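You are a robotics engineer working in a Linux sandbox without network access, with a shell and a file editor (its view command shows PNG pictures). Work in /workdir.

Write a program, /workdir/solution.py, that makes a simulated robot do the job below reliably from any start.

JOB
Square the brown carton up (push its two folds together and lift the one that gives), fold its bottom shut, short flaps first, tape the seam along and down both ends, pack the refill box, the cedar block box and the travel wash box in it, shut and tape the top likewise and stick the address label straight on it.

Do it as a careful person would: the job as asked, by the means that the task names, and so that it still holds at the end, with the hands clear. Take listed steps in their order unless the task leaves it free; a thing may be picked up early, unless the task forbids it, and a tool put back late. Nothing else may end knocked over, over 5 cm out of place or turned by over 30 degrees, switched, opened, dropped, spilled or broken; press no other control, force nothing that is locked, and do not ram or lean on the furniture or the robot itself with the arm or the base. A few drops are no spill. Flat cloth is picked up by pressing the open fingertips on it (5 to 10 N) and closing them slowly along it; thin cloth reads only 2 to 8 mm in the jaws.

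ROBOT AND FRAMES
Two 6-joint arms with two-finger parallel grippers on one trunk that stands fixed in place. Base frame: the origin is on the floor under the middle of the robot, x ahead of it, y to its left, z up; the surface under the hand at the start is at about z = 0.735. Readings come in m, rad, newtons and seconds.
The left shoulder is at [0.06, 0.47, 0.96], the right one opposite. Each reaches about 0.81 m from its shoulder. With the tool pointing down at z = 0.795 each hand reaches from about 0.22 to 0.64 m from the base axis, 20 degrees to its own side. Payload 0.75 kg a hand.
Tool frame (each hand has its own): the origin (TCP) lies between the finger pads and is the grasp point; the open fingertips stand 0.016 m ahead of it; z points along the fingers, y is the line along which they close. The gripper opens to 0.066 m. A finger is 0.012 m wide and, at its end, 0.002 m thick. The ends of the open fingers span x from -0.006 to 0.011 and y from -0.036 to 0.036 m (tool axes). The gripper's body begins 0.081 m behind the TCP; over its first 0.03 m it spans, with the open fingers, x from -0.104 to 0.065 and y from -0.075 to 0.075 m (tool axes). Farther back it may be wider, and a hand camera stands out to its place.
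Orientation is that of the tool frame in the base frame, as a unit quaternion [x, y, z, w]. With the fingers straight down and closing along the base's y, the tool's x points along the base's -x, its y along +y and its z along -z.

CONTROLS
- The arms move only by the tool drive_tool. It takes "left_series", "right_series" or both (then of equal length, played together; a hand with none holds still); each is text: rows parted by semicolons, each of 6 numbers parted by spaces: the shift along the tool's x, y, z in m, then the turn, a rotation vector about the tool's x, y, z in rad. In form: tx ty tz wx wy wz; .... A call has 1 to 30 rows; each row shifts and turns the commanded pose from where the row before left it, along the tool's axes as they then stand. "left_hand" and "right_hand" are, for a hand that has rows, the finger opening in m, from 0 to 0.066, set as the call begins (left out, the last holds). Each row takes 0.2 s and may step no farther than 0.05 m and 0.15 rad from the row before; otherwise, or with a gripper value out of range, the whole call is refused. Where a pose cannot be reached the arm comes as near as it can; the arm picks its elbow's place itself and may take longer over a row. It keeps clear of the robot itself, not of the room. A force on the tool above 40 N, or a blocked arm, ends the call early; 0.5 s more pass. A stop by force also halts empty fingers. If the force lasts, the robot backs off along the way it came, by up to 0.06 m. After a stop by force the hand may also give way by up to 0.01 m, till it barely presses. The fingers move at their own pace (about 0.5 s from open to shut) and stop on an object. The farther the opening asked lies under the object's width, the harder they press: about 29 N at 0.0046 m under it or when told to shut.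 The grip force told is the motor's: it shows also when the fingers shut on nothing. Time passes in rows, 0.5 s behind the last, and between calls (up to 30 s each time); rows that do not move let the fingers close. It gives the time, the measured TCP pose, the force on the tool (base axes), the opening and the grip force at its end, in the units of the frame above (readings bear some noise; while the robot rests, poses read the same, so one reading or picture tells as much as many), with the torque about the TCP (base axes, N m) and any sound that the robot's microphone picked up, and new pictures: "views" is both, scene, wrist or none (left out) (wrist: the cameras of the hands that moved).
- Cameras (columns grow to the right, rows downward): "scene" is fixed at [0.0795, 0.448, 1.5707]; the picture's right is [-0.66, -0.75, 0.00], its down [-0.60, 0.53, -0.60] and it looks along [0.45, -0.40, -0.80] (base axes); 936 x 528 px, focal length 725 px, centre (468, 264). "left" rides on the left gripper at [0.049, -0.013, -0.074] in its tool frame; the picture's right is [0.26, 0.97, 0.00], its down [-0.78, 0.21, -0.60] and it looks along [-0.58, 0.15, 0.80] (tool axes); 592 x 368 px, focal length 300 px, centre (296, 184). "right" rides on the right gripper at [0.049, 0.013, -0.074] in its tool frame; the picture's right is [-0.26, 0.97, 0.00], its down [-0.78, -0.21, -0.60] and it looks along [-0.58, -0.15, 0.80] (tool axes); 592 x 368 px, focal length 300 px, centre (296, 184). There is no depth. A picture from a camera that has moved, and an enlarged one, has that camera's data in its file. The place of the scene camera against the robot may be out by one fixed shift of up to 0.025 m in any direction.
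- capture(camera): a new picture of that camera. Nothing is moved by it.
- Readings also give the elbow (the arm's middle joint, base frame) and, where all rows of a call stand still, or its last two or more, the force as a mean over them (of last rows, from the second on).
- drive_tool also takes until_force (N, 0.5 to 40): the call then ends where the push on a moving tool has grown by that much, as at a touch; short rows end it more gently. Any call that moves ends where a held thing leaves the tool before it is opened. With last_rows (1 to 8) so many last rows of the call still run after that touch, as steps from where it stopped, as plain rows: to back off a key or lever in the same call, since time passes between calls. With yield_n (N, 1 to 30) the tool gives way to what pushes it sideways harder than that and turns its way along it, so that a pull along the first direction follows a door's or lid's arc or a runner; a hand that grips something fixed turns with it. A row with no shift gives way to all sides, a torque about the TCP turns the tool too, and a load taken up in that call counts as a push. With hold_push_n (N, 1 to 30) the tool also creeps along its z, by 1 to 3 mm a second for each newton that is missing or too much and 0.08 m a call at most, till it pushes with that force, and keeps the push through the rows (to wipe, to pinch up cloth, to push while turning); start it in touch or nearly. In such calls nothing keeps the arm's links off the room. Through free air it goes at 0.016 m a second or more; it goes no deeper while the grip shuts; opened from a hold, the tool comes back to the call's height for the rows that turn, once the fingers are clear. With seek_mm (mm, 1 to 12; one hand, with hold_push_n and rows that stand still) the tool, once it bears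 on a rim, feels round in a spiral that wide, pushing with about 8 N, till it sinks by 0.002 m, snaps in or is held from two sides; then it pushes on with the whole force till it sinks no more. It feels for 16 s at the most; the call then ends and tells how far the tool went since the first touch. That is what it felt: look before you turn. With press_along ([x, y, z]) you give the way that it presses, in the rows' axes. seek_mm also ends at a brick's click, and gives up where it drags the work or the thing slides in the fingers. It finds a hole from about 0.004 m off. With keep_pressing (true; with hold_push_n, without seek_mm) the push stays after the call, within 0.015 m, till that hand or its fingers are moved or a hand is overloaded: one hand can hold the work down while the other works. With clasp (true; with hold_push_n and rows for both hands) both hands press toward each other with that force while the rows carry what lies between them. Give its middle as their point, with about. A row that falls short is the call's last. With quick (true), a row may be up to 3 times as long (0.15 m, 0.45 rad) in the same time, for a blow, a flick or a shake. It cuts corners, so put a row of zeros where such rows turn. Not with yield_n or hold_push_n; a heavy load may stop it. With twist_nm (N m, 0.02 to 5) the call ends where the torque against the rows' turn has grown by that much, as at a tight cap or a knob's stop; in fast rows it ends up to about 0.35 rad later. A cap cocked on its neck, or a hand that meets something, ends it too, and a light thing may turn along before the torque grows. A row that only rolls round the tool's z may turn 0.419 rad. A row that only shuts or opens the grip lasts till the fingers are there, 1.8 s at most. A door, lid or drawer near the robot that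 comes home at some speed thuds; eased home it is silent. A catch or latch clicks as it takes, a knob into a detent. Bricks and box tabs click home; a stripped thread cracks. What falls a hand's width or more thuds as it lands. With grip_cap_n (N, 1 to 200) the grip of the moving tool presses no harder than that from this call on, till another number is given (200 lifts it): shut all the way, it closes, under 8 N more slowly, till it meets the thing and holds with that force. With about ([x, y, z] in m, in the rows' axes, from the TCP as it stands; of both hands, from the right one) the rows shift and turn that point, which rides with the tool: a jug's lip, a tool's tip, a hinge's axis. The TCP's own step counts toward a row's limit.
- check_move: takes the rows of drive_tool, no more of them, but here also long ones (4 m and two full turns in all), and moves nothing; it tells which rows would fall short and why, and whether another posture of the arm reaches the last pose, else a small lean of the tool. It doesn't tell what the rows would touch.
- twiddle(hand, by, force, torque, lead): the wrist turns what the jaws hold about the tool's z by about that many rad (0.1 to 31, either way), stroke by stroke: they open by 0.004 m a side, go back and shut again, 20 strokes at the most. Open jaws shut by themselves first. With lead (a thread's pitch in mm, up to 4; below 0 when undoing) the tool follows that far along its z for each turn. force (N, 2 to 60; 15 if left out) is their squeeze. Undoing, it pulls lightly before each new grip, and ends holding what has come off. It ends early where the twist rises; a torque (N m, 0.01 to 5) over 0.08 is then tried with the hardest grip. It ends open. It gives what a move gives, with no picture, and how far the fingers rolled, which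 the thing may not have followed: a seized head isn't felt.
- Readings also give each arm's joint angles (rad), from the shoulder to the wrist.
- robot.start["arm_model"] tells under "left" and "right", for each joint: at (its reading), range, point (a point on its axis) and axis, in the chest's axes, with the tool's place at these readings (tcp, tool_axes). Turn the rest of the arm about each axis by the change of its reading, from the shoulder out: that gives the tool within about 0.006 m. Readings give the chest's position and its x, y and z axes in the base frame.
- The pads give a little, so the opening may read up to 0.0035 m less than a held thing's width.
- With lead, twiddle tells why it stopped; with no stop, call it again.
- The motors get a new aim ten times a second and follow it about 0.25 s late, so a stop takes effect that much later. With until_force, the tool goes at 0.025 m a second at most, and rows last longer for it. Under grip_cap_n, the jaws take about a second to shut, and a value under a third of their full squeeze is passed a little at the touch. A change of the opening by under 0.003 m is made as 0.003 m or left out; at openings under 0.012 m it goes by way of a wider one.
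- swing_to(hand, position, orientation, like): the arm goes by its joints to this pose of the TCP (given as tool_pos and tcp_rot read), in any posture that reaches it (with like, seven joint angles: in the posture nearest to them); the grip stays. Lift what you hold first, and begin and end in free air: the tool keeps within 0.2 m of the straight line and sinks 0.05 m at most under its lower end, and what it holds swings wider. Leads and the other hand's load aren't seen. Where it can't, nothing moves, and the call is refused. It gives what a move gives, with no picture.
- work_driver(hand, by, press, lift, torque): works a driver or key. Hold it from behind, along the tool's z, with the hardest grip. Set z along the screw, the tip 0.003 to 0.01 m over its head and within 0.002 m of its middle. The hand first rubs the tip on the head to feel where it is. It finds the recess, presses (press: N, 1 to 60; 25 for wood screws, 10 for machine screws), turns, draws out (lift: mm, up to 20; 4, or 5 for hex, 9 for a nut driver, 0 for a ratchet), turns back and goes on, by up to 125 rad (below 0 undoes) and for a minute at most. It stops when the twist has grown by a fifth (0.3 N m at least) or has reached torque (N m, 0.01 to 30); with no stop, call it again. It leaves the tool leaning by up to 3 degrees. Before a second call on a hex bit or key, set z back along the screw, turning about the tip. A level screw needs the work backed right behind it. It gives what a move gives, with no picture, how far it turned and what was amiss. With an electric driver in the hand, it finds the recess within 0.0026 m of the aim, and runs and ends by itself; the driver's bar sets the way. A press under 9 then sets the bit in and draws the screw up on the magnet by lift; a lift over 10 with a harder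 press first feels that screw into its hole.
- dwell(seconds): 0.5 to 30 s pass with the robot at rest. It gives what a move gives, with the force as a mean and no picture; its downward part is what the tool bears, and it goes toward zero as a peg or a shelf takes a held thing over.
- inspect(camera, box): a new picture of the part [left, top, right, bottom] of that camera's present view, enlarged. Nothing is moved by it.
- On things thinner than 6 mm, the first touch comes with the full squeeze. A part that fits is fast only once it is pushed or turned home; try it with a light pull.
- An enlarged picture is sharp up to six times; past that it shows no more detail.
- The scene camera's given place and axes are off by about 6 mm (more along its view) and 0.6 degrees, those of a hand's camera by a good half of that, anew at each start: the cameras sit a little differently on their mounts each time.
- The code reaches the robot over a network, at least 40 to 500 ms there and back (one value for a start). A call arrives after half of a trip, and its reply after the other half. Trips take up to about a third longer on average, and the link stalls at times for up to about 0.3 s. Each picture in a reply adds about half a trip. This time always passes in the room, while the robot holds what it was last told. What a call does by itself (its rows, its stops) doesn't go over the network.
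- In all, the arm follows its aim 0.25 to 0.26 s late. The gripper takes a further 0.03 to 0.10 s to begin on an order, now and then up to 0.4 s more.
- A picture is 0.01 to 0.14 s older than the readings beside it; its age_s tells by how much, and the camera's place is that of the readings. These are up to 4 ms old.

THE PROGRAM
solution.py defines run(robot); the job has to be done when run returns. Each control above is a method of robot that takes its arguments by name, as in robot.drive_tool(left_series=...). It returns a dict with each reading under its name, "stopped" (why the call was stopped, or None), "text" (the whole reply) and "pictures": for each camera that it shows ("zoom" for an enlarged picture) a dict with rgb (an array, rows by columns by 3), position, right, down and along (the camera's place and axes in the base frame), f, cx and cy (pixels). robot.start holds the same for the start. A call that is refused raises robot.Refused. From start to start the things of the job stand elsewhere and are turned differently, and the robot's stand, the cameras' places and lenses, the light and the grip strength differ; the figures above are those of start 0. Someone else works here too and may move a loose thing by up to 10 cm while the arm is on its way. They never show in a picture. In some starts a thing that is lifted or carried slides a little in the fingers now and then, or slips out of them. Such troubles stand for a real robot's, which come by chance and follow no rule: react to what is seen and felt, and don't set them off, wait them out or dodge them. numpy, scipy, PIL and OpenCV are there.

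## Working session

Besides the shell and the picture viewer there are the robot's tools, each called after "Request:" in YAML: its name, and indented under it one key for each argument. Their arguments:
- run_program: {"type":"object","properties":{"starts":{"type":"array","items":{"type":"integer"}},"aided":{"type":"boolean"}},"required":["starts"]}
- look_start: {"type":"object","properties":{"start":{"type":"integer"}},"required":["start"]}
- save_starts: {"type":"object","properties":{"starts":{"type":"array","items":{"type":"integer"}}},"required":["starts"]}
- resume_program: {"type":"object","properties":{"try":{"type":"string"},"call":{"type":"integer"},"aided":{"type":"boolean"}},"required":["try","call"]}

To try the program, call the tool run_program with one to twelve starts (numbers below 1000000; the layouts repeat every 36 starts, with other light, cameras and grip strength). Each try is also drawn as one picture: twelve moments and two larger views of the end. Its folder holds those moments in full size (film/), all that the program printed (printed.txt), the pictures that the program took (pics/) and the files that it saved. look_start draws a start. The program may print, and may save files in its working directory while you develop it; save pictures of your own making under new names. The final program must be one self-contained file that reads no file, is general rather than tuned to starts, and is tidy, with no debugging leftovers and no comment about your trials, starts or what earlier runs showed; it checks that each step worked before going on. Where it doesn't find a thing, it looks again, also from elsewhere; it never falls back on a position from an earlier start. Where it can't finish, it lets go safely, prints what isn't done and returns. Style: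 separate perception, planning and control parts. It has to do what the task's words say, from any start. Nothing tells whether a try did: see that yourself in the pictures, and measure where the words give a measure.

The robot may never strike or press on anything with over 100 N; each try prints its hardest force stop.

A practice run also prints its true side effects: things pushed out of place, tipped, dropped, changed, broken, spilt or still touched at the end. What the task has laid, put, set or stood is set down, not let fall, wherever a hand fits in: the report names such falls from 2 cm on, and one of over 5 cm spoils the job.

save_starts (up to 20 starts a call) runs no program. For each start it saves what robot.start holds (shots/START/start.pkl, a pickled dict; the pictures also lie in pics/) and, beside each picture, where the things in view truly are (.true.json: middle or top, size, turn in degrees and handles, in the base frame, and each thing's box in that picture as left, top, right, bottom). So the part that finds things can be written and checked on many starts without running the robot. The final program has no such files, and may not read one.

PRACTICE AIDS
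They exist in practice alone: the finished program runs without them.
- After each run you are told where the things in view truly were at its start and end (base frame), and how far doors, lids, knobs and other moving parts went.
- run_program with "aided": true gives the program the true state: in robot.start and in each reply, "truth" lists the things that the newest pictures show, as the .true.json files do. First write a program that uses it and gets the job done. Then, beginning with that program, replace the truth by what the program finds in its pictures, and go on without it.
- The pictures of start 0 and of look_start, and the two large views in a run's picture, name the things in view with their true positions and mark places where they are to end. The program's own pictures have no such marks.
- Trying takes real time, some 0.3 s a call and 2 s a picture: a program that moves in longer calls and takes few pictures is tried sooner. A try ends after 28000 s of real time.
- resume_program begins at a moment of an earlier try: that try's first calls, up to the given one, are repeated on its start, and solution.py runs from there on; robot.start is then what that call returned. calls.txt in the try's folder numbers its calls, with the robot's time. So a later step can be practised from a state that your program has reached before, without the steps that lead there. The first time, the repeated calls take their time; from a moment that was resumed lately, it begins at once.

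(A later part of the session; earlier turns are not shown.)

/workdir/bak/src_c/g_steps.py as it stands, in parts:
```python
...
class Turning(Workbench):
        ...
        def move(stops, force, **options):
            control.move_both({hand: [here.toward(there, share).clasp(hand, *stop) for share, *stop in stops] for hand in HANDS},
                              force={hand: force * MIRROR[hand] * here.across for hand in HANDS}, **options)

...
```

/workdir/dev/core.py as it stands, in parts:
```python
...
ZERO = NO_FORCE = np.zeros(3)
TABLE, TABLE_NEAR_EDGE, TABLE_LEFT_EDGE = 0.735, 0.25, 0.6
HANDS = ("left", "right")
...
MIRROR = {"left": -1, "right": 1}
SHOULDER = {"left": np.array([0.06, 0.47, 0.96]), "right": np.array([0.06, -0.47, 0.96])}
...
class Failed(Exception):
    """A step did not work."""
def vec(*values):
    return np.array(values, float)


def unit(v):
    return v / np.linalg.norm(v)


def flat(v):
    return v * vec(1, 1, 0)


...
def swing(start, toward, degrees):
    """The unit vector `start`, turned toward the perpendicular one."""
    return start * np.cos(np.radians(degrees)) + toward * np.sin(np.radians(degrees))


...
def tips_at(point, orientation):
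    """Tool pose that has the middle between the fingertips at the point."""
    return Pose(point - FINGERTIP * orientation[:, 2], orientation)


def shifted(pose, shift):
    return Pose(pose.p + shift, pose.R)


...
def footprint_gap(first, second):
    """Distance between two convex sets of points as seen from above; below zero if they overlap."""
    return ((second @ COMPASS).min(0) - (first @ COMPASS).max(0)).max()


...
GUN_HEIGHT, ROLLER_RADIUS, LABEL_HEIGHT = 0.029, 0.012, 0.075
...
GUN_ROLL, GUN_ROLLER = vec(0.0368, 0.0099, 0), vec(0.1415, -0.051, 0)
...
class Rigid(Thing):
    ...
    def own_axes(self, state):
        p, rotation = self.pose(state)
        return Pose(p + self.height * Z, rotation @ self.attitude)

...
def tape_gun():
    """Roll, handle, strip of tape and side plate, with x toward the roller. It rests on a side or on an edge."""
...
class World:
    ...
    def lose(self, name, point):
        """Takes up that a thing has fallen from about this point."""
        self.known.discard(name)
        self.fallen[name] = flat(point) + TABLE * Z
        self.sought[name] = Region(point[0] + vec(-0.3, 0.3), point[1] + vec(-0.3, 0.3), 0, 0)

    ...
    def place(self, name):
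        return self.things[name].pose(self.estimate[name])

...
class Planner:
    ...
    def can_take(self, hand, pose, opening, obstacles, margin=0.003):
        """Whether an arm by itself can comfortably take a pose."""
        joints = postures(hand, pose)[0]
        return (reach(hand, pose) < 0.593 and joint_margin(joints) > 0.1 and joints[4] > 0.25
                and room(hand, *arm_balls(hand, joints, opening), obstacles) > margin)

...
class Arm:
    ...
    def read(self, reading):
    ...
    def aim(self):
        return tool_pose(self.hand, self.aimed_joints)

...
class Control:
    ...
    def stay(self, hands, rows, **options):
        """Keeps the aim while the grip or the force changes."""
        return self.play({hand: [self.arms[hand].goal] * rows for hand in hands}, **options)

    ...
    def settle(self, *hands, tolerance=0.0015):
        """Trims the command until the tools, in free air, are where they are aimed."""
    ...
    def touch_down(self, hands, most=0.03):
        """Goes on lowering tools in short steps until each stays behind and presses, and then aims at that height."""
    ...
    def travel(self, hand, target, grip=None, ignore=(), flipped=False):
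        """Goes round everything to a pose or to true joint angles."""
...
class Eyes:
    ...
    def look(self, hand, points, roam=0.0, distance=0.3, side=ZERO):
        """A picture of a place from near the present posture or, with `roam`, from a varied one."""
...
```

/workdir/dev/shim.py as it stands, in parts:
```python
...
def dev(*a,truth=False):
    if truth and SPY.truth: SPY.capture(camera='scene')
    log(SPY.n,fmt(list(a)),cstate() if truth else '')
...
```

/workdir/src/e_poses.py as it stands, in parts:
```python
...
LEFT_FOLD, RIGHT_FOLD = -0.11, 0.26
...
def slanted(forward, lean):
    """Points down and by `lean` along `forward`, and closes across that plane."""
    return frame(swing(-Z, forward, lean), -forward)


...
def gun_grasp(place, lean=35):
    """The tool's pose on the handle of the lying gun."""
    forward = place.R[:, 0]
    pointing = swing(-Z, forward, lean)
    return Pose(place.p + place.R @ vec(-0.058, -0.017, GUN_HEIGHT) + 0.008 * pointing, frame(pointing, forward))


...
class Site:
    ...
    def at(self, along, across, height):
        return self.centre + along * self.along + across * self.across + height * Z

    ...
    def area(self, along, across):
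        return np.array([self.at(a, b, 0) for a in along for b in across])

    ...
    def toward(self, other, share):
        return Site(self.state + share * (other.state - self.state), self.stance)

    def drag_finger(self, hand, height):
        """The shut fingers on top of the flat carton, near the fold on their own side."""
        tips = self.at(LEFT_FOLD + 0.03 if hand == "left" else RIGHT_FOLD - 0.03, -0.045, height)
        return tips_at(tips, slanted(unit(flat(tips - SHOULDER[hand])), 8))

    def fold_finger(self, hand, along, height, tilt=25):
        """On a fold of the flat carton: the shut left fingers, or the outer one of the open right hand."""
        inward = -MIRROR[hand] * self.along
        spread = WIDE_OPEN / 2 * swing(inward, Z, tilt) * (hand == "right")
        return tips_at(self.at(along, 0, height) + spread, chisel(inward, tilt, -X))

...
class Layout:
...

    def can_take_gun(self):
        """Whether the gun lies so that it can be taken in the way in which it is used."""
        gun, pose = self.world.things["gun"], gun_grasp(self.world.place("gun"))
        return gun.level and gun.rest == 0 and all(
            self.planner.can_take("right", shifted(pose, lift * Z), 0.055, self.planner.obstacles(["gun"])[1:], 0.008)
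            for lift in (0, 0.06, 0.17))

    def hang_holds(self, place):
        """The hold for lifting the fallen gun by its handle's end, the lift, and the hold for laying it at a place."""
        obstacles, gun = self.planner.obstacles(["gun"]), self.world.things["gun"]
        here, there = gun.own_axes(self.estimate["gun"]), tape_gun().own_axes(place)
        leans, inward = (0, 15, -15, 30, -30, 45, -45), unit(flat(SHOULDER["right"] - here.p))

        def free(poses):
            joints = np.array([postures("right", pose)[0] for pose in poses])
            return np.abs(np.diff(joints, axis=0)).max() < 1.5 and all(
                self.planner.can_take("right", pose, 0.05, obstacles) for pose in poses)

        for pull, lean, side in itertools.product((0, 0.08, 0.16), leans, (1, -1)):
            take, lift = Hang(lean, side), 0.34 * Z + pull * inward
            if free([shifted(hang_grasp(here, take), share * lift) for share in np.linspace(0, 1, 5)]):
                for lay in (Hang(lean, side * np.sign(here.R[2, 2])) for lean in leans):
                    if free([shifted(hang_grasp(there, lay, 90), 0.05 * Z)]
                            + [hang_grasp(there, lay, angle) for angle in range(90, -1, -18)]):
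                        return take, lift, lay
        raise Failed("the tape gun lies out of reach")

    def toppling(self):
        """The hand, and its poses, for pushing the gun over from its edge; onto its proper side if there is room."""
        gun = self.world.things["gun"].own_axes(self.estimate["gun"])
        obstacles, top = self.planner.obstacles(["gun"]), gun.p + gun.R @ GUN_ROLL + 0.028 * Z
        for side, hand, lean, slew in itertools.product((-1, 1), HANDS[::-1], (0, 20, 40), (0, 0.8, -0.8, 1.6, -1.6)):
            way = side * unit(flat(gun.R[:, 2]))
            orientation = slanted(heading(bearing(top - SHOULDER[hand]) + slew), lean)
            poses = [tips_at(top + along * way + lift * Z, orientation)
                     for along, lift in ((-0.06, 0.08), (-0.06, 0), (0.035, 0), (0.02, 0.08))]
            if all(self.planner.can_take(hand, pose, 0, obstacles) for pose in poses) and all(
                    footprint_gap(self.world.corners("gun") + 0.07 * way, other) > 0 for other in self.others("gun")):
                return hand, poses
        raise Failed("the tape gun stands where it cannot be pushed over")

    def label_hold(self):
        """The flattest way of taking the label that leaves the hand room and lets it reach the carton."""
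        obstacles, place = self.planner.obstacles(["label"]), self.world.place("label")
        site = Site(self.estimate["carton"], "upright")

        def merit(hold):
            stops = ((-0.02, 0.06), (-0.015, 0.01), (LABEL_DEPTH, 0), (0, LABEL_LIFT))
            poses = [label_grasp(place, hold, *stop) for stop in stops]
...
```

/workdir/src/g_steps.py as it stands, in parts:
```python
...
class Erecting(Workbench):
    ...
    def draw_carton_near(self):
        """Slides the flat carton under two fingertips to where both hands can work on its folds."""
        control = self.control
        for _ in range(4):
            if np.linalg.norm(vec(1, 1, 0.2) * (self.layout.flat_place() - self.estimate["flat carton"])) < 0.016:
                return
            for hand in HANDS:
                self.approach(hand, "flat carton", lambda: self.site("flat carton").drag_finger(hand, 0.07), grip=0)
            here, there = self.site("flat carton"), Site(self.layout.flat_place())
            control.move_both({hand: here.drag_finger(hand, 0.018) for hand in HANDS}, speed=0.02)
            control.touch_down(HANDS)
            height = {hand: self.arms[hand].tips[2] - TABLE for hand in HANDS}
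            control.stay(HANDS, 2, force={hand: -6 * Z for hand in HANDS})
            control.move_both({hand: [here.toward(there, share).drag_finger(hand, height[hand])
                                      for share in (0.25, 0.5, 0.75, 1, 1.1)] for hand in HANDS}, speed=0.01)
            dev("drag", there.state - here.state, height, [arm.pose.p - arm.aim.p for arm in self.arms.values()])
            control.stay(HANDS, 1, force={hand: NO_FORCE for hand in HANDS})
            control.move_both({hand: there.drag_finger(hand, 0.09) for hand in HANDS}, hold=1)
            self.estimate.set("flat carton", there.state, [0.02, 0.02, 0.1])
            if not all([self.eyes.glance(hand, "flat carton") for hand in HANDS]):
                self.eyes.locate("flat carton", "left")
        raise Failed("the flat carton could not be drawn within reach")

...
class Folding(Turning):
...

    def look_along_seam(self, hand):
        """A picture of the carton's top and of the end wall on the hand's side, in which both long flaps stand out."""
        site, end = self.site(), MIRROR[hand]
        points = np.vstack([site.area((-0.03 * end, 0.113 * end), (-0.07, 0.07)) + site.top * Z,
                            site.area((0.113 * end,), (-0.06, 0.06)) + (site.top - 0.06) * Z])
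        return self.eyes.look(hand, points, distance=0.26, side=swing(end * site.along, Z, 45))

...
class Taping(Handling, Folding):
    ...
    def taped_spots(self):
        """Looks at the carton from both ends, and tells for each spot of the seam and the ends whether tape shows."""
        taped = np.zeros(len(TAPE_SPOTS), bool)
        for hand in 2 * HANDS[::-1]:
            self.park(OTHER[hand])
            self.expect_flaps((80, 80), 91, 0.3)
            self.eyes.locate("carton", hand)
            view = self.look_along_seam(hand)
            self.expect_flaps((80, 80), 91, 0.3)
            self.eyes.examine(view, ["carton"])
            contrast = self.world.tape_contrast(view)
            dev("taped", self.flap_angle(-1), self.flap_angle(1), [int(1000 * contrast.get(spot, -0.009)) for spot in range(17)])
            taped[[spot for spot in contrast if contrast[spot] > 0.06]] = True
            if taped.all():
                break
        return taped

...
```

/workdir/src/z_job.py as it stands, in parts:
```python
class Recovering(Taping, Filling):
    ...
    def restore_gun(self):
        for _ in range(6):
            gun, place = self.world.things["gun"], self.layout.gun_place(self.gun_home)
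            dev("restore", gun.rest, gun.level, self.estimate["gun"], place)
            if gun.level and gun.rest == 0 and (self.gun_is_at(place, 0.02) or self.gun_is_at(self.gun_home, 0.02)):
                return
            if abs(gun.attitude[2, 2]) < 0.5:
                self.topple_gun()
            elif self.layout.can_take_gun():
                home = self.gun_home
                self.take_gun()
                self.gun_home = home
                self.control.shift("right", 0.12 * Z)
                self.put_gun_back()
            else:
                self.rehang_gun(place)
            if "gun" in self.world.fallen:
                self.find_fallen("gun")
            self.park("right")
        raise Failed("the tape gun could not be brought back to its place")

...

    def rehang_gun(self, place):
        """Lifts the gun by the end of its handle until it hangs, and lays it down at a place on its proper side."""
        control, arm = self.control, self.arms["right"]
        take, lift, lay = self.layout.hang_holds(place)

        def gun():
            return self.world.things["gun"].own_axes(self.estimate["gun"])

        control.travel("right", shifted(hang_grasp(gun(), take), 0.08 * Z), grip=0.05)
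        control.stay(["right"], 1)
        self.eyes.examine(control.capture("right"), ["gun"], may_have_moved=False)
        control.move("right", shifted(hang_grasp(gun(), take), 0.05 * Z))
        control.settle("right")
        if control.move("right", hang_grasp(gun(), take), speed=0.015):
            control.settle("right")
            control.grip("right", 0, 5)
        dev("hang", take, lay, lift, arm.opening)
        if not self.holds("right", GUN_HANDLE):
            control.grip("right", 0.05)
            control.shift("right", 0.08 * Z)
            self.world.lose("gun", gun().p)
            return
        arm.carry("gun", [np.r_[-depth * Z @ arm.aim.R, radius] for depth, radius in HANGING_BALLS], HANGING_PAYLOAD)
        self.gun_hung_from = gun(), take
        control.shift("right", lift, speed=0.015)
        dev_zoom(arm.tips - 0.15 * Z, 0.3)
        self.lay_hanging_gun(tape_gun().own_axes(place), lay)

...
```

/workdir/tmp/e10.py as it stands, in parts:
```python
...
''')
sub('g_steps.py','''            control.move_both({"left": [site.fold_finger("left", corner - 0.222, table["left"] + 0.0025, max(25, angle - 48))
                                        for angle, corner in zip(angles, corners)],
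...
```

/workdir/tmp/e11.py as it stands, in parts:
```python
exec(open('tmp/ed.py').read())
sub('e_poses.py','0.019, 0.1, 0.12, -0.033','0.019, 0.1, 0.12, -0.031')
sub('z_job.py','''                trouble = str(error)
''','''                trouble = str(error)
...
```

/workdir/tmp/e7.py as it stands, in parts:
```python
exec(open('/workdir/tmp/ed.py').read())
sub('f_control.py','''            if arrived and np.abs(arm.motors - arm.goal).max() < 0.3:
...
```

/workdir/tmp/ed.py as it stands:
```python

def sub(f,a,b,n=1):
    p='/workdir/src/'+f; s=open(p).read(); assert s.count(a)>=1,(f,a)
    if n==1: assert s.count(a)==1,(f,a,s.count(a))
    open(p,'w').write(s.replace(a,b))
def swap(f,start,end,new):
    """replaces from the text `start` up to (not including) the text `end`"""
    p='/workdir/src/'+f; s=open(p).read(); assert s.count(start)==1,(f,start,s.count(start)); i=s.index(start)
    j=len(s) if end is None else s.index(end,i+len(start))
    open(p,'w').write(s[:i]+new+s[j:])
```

```bash
cd /workdir && cp -r src bak/src_j && ls runs/101_start408/pics | grep png | tail -30 | tr '\n' ' '; cat tmp/sheet.py | head -20; sed -n '/^class Rigid/,/^class \|^def /p' src/b_shapes.py; sed -n '/^class Tumbled/,/^class \|^def /p' src/b_shapes.py; sed -n '/^def arm_balls/,/^def [a-z]*(/p' src/a_base.py
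```

```text
440_left.png 445_right.png 448_right.png 452_left.png 455_left.png 458_left.png 462_right.png 476_left.png 479_left.png 483_left.png 489_left.png 490_scene.png 553_scene.png 564_scene.png 567_right.png 572_left.png 577_right.png 581_right.png 584_right.png 587_right.png 593_scene.png 596_right.png 600_left.png 605_scene.png 608_right.png 612_left.png 617_scene.png 620_right.png 624_left.png 629_scene.png import sys
from PIL import Image, ImageDraw
def sheet(files,out,cols=3,w=624,labels=None):
    ims=[Image.open(f).convert('RGB') for f in files]
    h=max(int(im.height*w/im.width) for im in ims)
    rows=(len(ims)+cols-1)//cols
    S=Image.new('RGB',(cols*w,rows*h))
    for i,im in enumerate(ims):
        t=im.resize((w,int(im.height*w/im.width)),Image.LANCZOS)
        d=ImageDraw.Draw(t); d.text((4,4),labels[i] if labels else files[i][-28:],fill=(255,255,0))
        S.paste(t,((i%cols)*w,(i//cols)*h))
    S.save(out)
if __name__=='__main__':
    out=sys.argv[1]; cols=int(sys.argv[2]); w=int(sys.argv[3])
    sheet(sys.argv[4:],out,cols,w)
class Rigid(Thing):
    """A thing that can fall, given about its middle. It lies in one of its `rests`, or tilted and raised from it."""

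    def __init__(self, name, colour, body, rests, rest=0, tilt=ZERO, rise=0.0):
        self.body, self.rests, self.rest, self.rise = body, rests, rest, rise
        self.level = not (rise or tilt.any())
        self.attitude = turn(tilt) @ rests[rest]
        self.height = rise - min((part @ rests[rest][2]).min() for group in body for part in group)
        groups = [[part @ self.attitude.T + self.height * Z for part in group] for group in body]
        super().__init__(name, colour, *groups)

    def resting(self, *how):
        return Rigid(self.name, self.colour, self.body, self.rests, *how)

    def own_axes(self, state):
        p, rotation = self.pose(state)
        return Pose(p + self.height * Z, rotation @ self.attitude)

    def after_fall(self, state):
        """The shapes that it may then have, each with a first guess of its state and the spread of that."""
        return [(Tumbled(self, rest), vec(0, 0, yaw, 0, 0, 0), vec(0, 0, 0.5, 0.2, 0.2, 0.012))
                for rest in range(len(self.rests)) for yaw in state[2] + np.arange(4) * np.pi / 2]


class Tumbled(Thing):
class Tumbled(Thing):
    """A rigid thing that may lean or lie on something. State: x, y, yaw, two tilts and a rise."""

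    def __init__(self, rigid, rest):
        super().__init__(rigid.name, rigid.colour, ())
        self.rigid, self.rest = rigid, rest

    def shape(self, state):
        return self.rigid.resting(self.rest, vec(*state[3:5], 0), state[5]).local

    def sunk(self, state):
        return max(-state[5], 0)

    def at_rest(self, state):
        if np.hypot(*state[3:5]) < 0.15 and state[5] < 0.006:
            return self.rigid.resting(self.rest)
        return self.rigid.resting(self.rest, vec(*state[3:5], 0), max(state[5], 0))


class Carton(Thing):
```

```bash
cd /workdir && python3 tmp/sheet.py tmp/s1.png 2 700 runs/101_start408/pics/581_right.png runs/101_start408/pics/584_right.png runs/101_start408/pics/587_right.png runs/101_start408/pics/577_right.png; grep -n "def arm_balls" -A28 src/*.py | cut -d- -f3- | head -50; cat dev/shim.py | sed -n 1,200p | grep -n "def \|OPT" | head -50
```

```text
src/b_shapes.py:33:def arm_balls(hand, q, opening, load=()):
    """Centres and radii of balls that cover an arm, for one posture or an array of them."""
    elbow, wrist, tool = chain(hand, q)
    finger = FINGER_BALLS + vec(0, opening / 2, 0, 0)
    local = np.vstack([HAND_BALLS, finger, finger * vec(1, -1, 1, 1), np.reshape(load, (-1, 4))])
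    links = [SHOULDER[hand] + (elbow - SHOULDER[hand]) * t for t in (0, 0.25, 0.5, 0.75, 1)]
    links += [elbow + (wrist - elbow) * t for t in (0.17, 0.33, 0.5, 0.67, 0.83)]
    on_hand = tool.p[..., None, :] + local[:, :3] @ np.swapaxes(tool.R, -1, -2)
    radii = np.r_[0.08, 0.06, 0.06, 0.06, 0.065, 0.055, 0.05, 0.04, 0.04, 0.04, local[:, 3]]
    return np.concatenate([np.stack(links, -2), on_hand], -2), radii


def finger_wedges(opening, margin=0.0):
    """Corners of the two fingers in the tool frame."""
    wedge = np.array([[-0.0013, -0.0005, 0.0154], [0.0084, -0.0005, 0.0154], [0.0084, 0.0015, 0.0154],
                      [-0.023, 0.0051, -0.0485], [0.0219, 0.0271, -0.0485]]) + opening / 2 * Y
    if margin:
        wedge = np.vstack([wedge, [0.035, 0.04 + opening / 2, -0.05], [0.03, opening / 2, -0.05]])
        wedge = (wedge[:, None] + block(np.full(3, 2 * margin))).reshape(-1, 3)
    return [wedge, wedge * vec(1, -1, 1)]


def block(size, centre=ZERO):
    return (CUBE - 0.5) * size + centre


def drum(centre, radius, height, sides=28):
    rim = [radius * heading(a) for a in np.linspace(0, 2 * np.pi, sides, endpoint=False)]
    return centre + np.vstack([rim - height / 2 * Z, rim + height / 2 * Z])
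5:def log(*a): builtins.print(*a,file=_log,flush=True)
7:    def __init__(s,robot,n=0):
9:    def take(s,r):
12:    def __getattr__(s,name):
14:        def f(**k):
22:def fmt(v):
28:def cstate():
35:def dev(*a,truth=False):
38:def dev_zoom(point,size):
41:def dev_shot(cam):
44:def dev_motion(arms,r):
46:def box_truth(name,site):
51:def gun_truth(site):
52:    if not SPY.truth or 'gun' not in OPT: return ''
53:    if 'cams' in OPT: SPY.capture(camera='right')
54:    if 'zoom' in OPT: JOB.eyes.zoom(block(np.full(3,0.24),site.at(0,0,site.top)))
65:def dev_fit(w,name,fit,u,share): FITS.append((name,fit,u,share))
67:def true_state(w,name):
77:def dev_seen(w,view,names,found):
94:    def persistent_id(s,o):
98:    def persistent_load(s,k): return globals()[k]
100:def save(tag,first):
102:def dev_trouble(t):
104:def dev_save():
109:def run(robot):
112:    if 'resume' in OPT:
113:        def miss(e): return sum(np.abs(np.delete(robot.start[h+'_joint angles'],2)-e[1][0].arms[h].motors).sum() for h in HANDS)+abs(robot.start['time']-getattr(e[1][0],'_t',robot.start['time']))
114:        k,(JOB,SPY.n,tr,pics,*rest)=min(((k,Un(open(f'/workdir/runs/{r}/state{k}.pkl','rb')).load()) for r,k in (x.split(':') for x in OPT['resume'].split(','))),key=miss)
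121:    if 'tries' in OPT: Job.ATTEMPTS=int(OPT['tries'])
122:    for k,(name,step) in list(enumerate(steps))[first:min(int(OPT.get('to',99))+1,first+int(OPT.get('n',99)))]:
135:def dev_guess(w,view,gs,final=True):
148:def dev_right(*a): pass
```

View /workdir/tmp/s1.png

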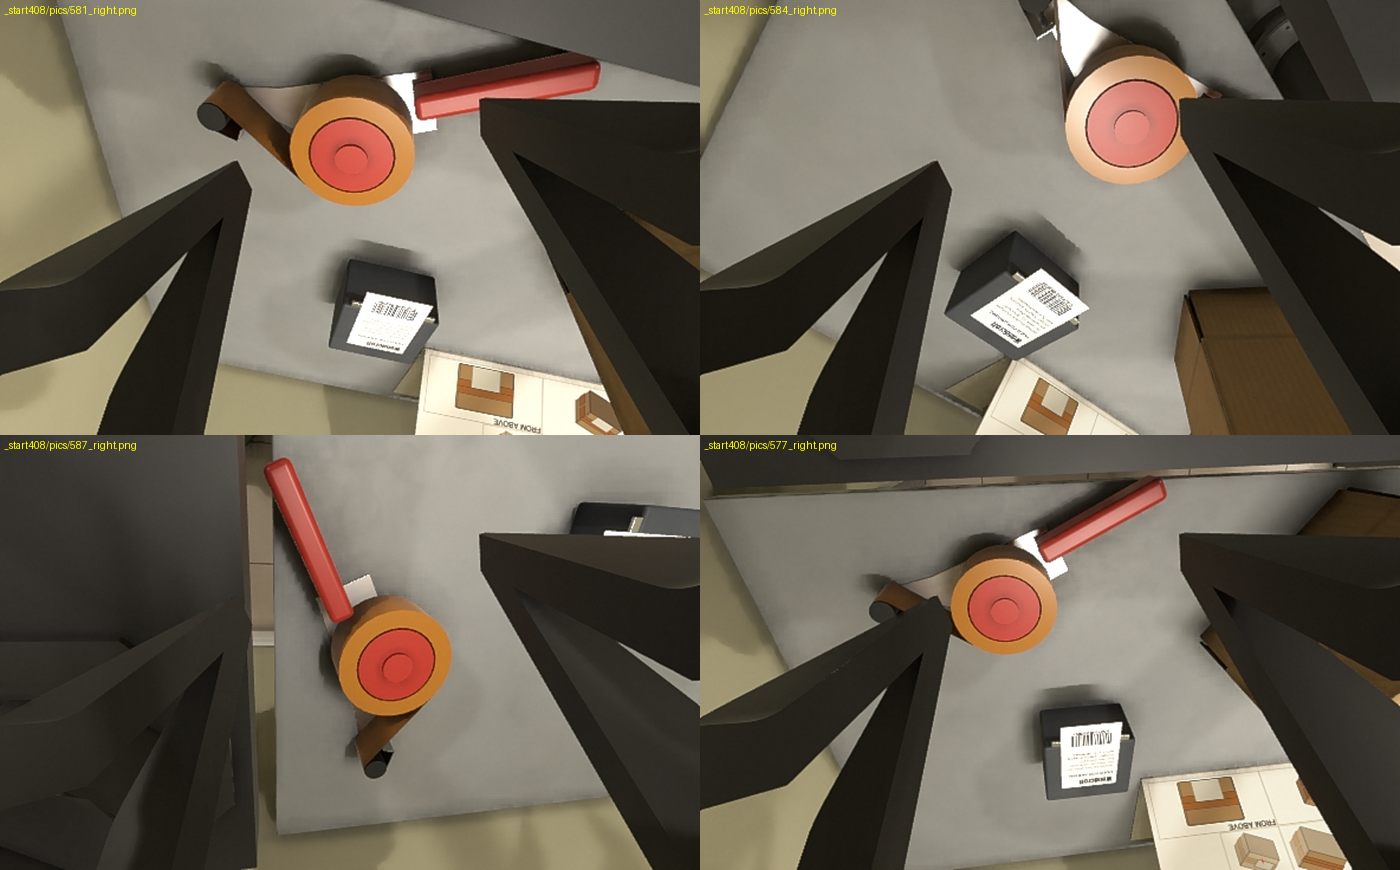

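```bash
cd /workdir && cat > tmp/e12.py <<'EOF'
exec(open('/workdir/tmp/ed.py').read())
swap('e_poses.py','    def drag_finger(self, hand, height):','    def fold_finger(','''    def drag_finger(self, hand, height, drawn_to=None):
        """The shut fingers on top of the flat carton, near the fold on their own side and clear of the platform."""
        along = LEFT_FOLD + 0.03 if hand == "left" else RIGHT_FOLD - 0.03
        across = np.clip((0.3 - self.at(along, 0, 0)[0]) / self.across[0], -0.045, 0.05)
        tips = (drawn_to or self).at(along, across, height)
        return tips_at(tips, slanted(unit(flat(tips - SHOULDER[hand])), 8))

''')
sub('g_steps.py','[here.toward(there, share).drag_finger(hand, height[hand])','[here.drag_finger(hand, height[hand], here.toward(there, share))')
sub('g_steps.py','there.drag_finger(hand, 0.09)','here.drag_finger(hand, 0.09, there)')

swap('e_poses.py','    def can_take_gun(self):','        leans, inward =','''    def can_take_gun(self, state):
        """Whether the gun, in this state, can be taken in the way in which it is used."""
        gun, obstacles = self.world.things["gun"], self.planner.obstacles(["gun"])[1:]
        return gun.level and gun.rest == 0 and all(
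            self.planner.can_take("right", shifted(gun_grasp(gun.pose(state)), lift * Z), 0.055, obstacles, 0.008)
            for lift in (0, 0.06, 0.17))

    def hang_holds(self, state, place):
        """The hold for lifting the fallen gun by its handle's end, the lift, and the hold for laying it at a place."""
        obstacles, gun = self.planner.obstacles(["gun"]), self.world.things["gun"]
        here, there = gun.own_axes(state), tape_gun().own_axes(place)
''')
sub('e_poses.py','''                        return take, lift, lay
        raise Failed("the tape gun lies out of reach")
''','''                        return take, lift, lay
        return None

    def gun_slide(self, place):
        """The hand, its pose on top of the fallen gun's roll, and a free shift after which the gun can be taken."""
        gun, here, obstacles = self.world.things["gun"], self.estimate["gun"], self.planner.obstacles(["gun"])
        axes, others = gun.own_axes(here), self.others("gun")
        top = axes.p + axes.R @ GUN_ROLL + GUN_HEIGHT * Z

        def gap(shift):
            corners = gun.corners(here + shift)
            return min([0.015, corners[:, 0].min() - TABLE_NEAR_EDGE, corners[:, 1].min() + 0.68]
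                       + [footprint_gap(corners, other) for other in others])

        shifts = [vec(x, y, 0) for x, y in itertools.product(np.arange(-0.16, 0.161, 0.04), repeat=2)]
        for shift, hand in itertools.product(sorted(shifts, key=np.linalg.norm)[1:], HANDS[::-1]):
            pose = tips_at(top, slanted(unit(flat(top - SHOULDER[hand])), 5))
            states = [here + share * shift for share in (0.7, 1)]
            if (min(gap(0.5 * shift), gap(shift)) >= gap(ZERO)
                    and all(self.planner.can_take(hand, shifted(pose, way), 0.05, obstacles) for way in (ZERO, shift))
                    and all(self.can_take_gun(state) or self.hang_holds(state, place) for state in states)):
                return hand, pose, shift
        raise Failed("the tape gun lies out of reach")
''')
sub('z_job.py','elif self.layout.can_take_gun():','elif self.layout.can_take_gun(self.estimate["gun"]):')
sub('z_job.py','''            else:
                self.rehang_gun(place)
''','''            elif holds := self.layout.hang_holds(self.estimate["gun"], place):
                self.rehang_gun(place, *holds)
            else:
                self.slide_gun(*self.layout.gun_slide(place))
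''')
sub('z_job.py','''    def rehang_gun(self, place):
''','''    def slide_gun(self, hand, pose, shift):
        """Draws the gun over the table under the open fingertips."""
        control = self.control
        control.travel(hand, shifted(pose, 0.05 * Z), grip=0.05)
        control.settle(hand)
        control.move(hand, shifted(pose, 0.012 * Z), speed=0.02)
        control.touch_down([hand])
        self.world.lose("gun", self.world.place("gun").p + shift)
        control.stay([hand], 2, force={hand: -12 * Z})
        dev("slide", hand, shift, self.arms[hand].tips)
        control.shift(hand, shift, speed=0.006, force=4 * unit(shift) - 12 * Z, hold=2)
        dev("slid", self.arms[hand].tips, self.arms[hand].pose.p - self.arms[hand].aim.p)
        control.stay([hand], 2, force={hand: NO_FORCE})
        control.shift(hand, 0.1 * Z)

    def rehang_gun(self, place, take, lift, lay):
''')
sub('z_job.py','''        take, lift, lay = self.layout.hang_holds(place)

''','''
''')
swap('g_steps.py','    def look_along_seam(self, hand):','        return self.eyes.look(hand, points, distance=0.26, side=swing(end','''    def look_along_seam(self, hand, beyond):
        """A picture of the end wall on the hand's side and of the carton's top, up to `beyond` past its middle."""
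        site, end = self.site(), MIRROR[hand]
        points = np.vstack([site.area((-beyond * end, 0.113 * end), (-0.07, 0.07)) + site.top * Z,
                            site.area((0.113 * end,), (-0.06, 0.06)) + (site.top - 0.06) * Z])
''')
sub('g_steps.py','for hand in 2 * HANDS[::-1]:','for beyond, hand in itertools.product((0.03, 0.11), HANDS[::-1]):')
sub('g_steps.py','view = self.look_along_seam(hand)','view = self.look_along_seam(hand, beyond)')
EOF
python3 tmp/e12.py && grep -n "look_along_seam\|MIRROR =" src/*.py; sed -n 90,135p dev/shim.py; cat tmp/ld.py; grep -n " taped " runs/101_start408/log.txt | cut -c1-200
```

```text
src/a_base.py:25:MIRROR = {"left": -1, "right": 1}
src/g_steps.py:549:    def look_along_seam(self, hand, beyond):
src/g_steps.py:776:            view = self.look_along_seam(hand, beyond)
            for part in np.split(fit.corners(u)[0],fit.cuts): cv2.polylines(im,[cv2.convexHull(np.clip(part,-9e3,9e3).astype(np.int32))],True,(0,255,0) if n in found else (255,0,255),1)
        os.makedirs('fits',exist_ok=True); cv2.imwrite(f'fits/{SPY.n:04d}_{view.camera}.jpg',im[...,::-1])
    FITS.clear()
class Pk(pickle.Pickler):
    def persistent_id(s,o):
        if o is SPY: return 'SPY'
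        if isinstance(o,type) and globals().get(o.__name__) is o: return o.__name__
class Un(pickle.Unpickler):
    def persistent_load(s,k): return globals()[k]
STEP=[0]
def save(tag,first):
    if _log: Pk(open(f'state{tag}.pkl','wb')).dump((JOB,SPY.n,SPY.truth,SPY.start['pictures'],first)); open(f'state{tag}.txt','w').write(str(SPY.n))
def dev_trouble(t):
    log('TROUBLE',SPY.n,'step',STEP[0],t,[f.name for f in traceback.extract_tb(sys.exc_info()[2])][1:6]); print('TROUBLE step',STEP[0],'call',SPY.n,t[:80])
def dev_save():
    if SPY.truth:
        SPY.capture(camera='scene')
        log(SPY.n,'  after',cstate(),[(n,t['centre'],t['yaw'],t['tilt']) for n,t in SPY.truth.items() if t['at']==SPY.n and TN.get('gun')*('gun' in JOB.world.sought)==n or n in JOB.world.sought])
    JOB._t=SPY.t; save(f'T{SPY.n}',STEP[0])
def run(robot):
    global SPY,JOB
    SPY=Spy(robot); first=0
    if 'resume' in OPT:
        def miss(e): return sum(np.abs(np.delete(robot.start[h+'_joint angles'],2)-e[1][0].arms[h].motors).sum() for h in HANDS)+abs(robot.start['time']-getattr(e[1][0],'_t',robot.start['time']))
        k,(JOB,SPY.n,tr,pics,*rest)=min(((k,Un(open(f'/workdir/runs/{r}/state{k}.pkl','rb')).load()) for r,k in (x.split(':') for x in OPT['resume'].split(','))),key=miss)
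        first=rest[0] if rest else int(k)+1; SPY.truth=dict(tr,**SPY.truth); SPY.start=dict(SPY.start,pictures=pics)
        again=k[0]=='T'
        for a,v in vars(Job(SPY)).items(): JOB.__dict__.setdefault(a,v)
    else: JOB=Job(SPY); again=False
    steps=JOB.steps()
    if 'test' in globals(): steps=test(JOB,steps)
    if 'tries' in OPT: Job.ATTEMPTS=int(OPT['tries'])
    for k,(name,step) in list(enumerate(steps))[first:min(int(OPT.get('to',99))+1,first+int(OPT.get('n',99)))]:
        t=time.process_time(); STEP[0]=k
        if again and k==first:
            step=(lambda step,once=[1]: lambda: (once and once.pop() and JOB.look_again(),step()))(step)
        try:
            try: trouble=JOB.attempt(step)
            finally: _log and pickle.dump(MOT,open('motion.pkl','wb'))
        except Exception as e:
            log('CRASH',k,name,repr(e),traceback.format_exc()[-900:]); print('CRASH',k,name,repr(e)); return
        if trouble: log('FAILED',k,name,trouble); print('FAILED',k,name,trouble); return
        log(f'=== {k} {name} done: call {SPY.n} t {SPY.t:.0f} cpu {time.process_time()-t:.0f}')
        JOB._t=SPY.t; save(k,k+1)
    print('ALL DONE')
def dev_guess(w,view,gs,final=True):
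import sys,json,pickle,glob; sys.path.insert(0,'/workdir'); import build
OPT={}
exec(build.source(dev=True)); exec(open('/workdir/dev/shim.py').read())
from PIL import Image
def job_of(run,k): return Un(open(f'/workdir/runs/{run}/state{k}.pkl','rb')).load()
def view_of(st,path):
    job,pics=st[0],st[3]; cam=path.split('_')[-1][:-4]; j=json.load(open(path[:-3]+'json')); j=j.get('camera',j) if isinstance(j.get('camera'),dict) else j
    p=dict(j,rgb=np.array(Image.open(path).convert('RGB')))
    joints={h:postures(h,PARKED[h])[0] for h in HANDS}
    if cam in HANDS:
        s=pickle.load(open('/workdir/shots/0/start.pkl','rb')); t=Pose(vec(*s[cam+'_tool_pos']),Rotation.from_quat(s[cam+'_tcp_rot']).as_matrix()); q=s['pictures'][cam]
        M=Pose(t.R.T@(vec(*q['position'])-t.p),t.R.T@frame(vec(*q['along']),vec(*q['right'])))
        R=frame(vec(*p['along']),vec(*p['right']))@M.R.T; joints[cam]=postures(cam,Pose(vec(*p['position'])-R@M.p,R))[0]
    return job.world.view(p,cam if cam in HANDS else 'scene',joints,{h:0.066 for h in HANDS})
163:395 taped 80 68.9 -9 -9 -9 -9 -9 -9 -70 24 89 123 163 -9 177 -9 169 -9 169 
166:402 taped 80 92 179 187 189 191 190 193 190 -9 -9 -9 -9 215 -9 209 -9 204 -9 
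169:409 taped 80 71 -9 -9 -9 -9 -9 -9 -74 40 99 130 167 -9 172 -9 166 -9 169 
172:416 taped 80 93.3 188 192 194 190 192 190 -9 -9 -9 -9 -9 224 -9 214 -9 211 -9 
```

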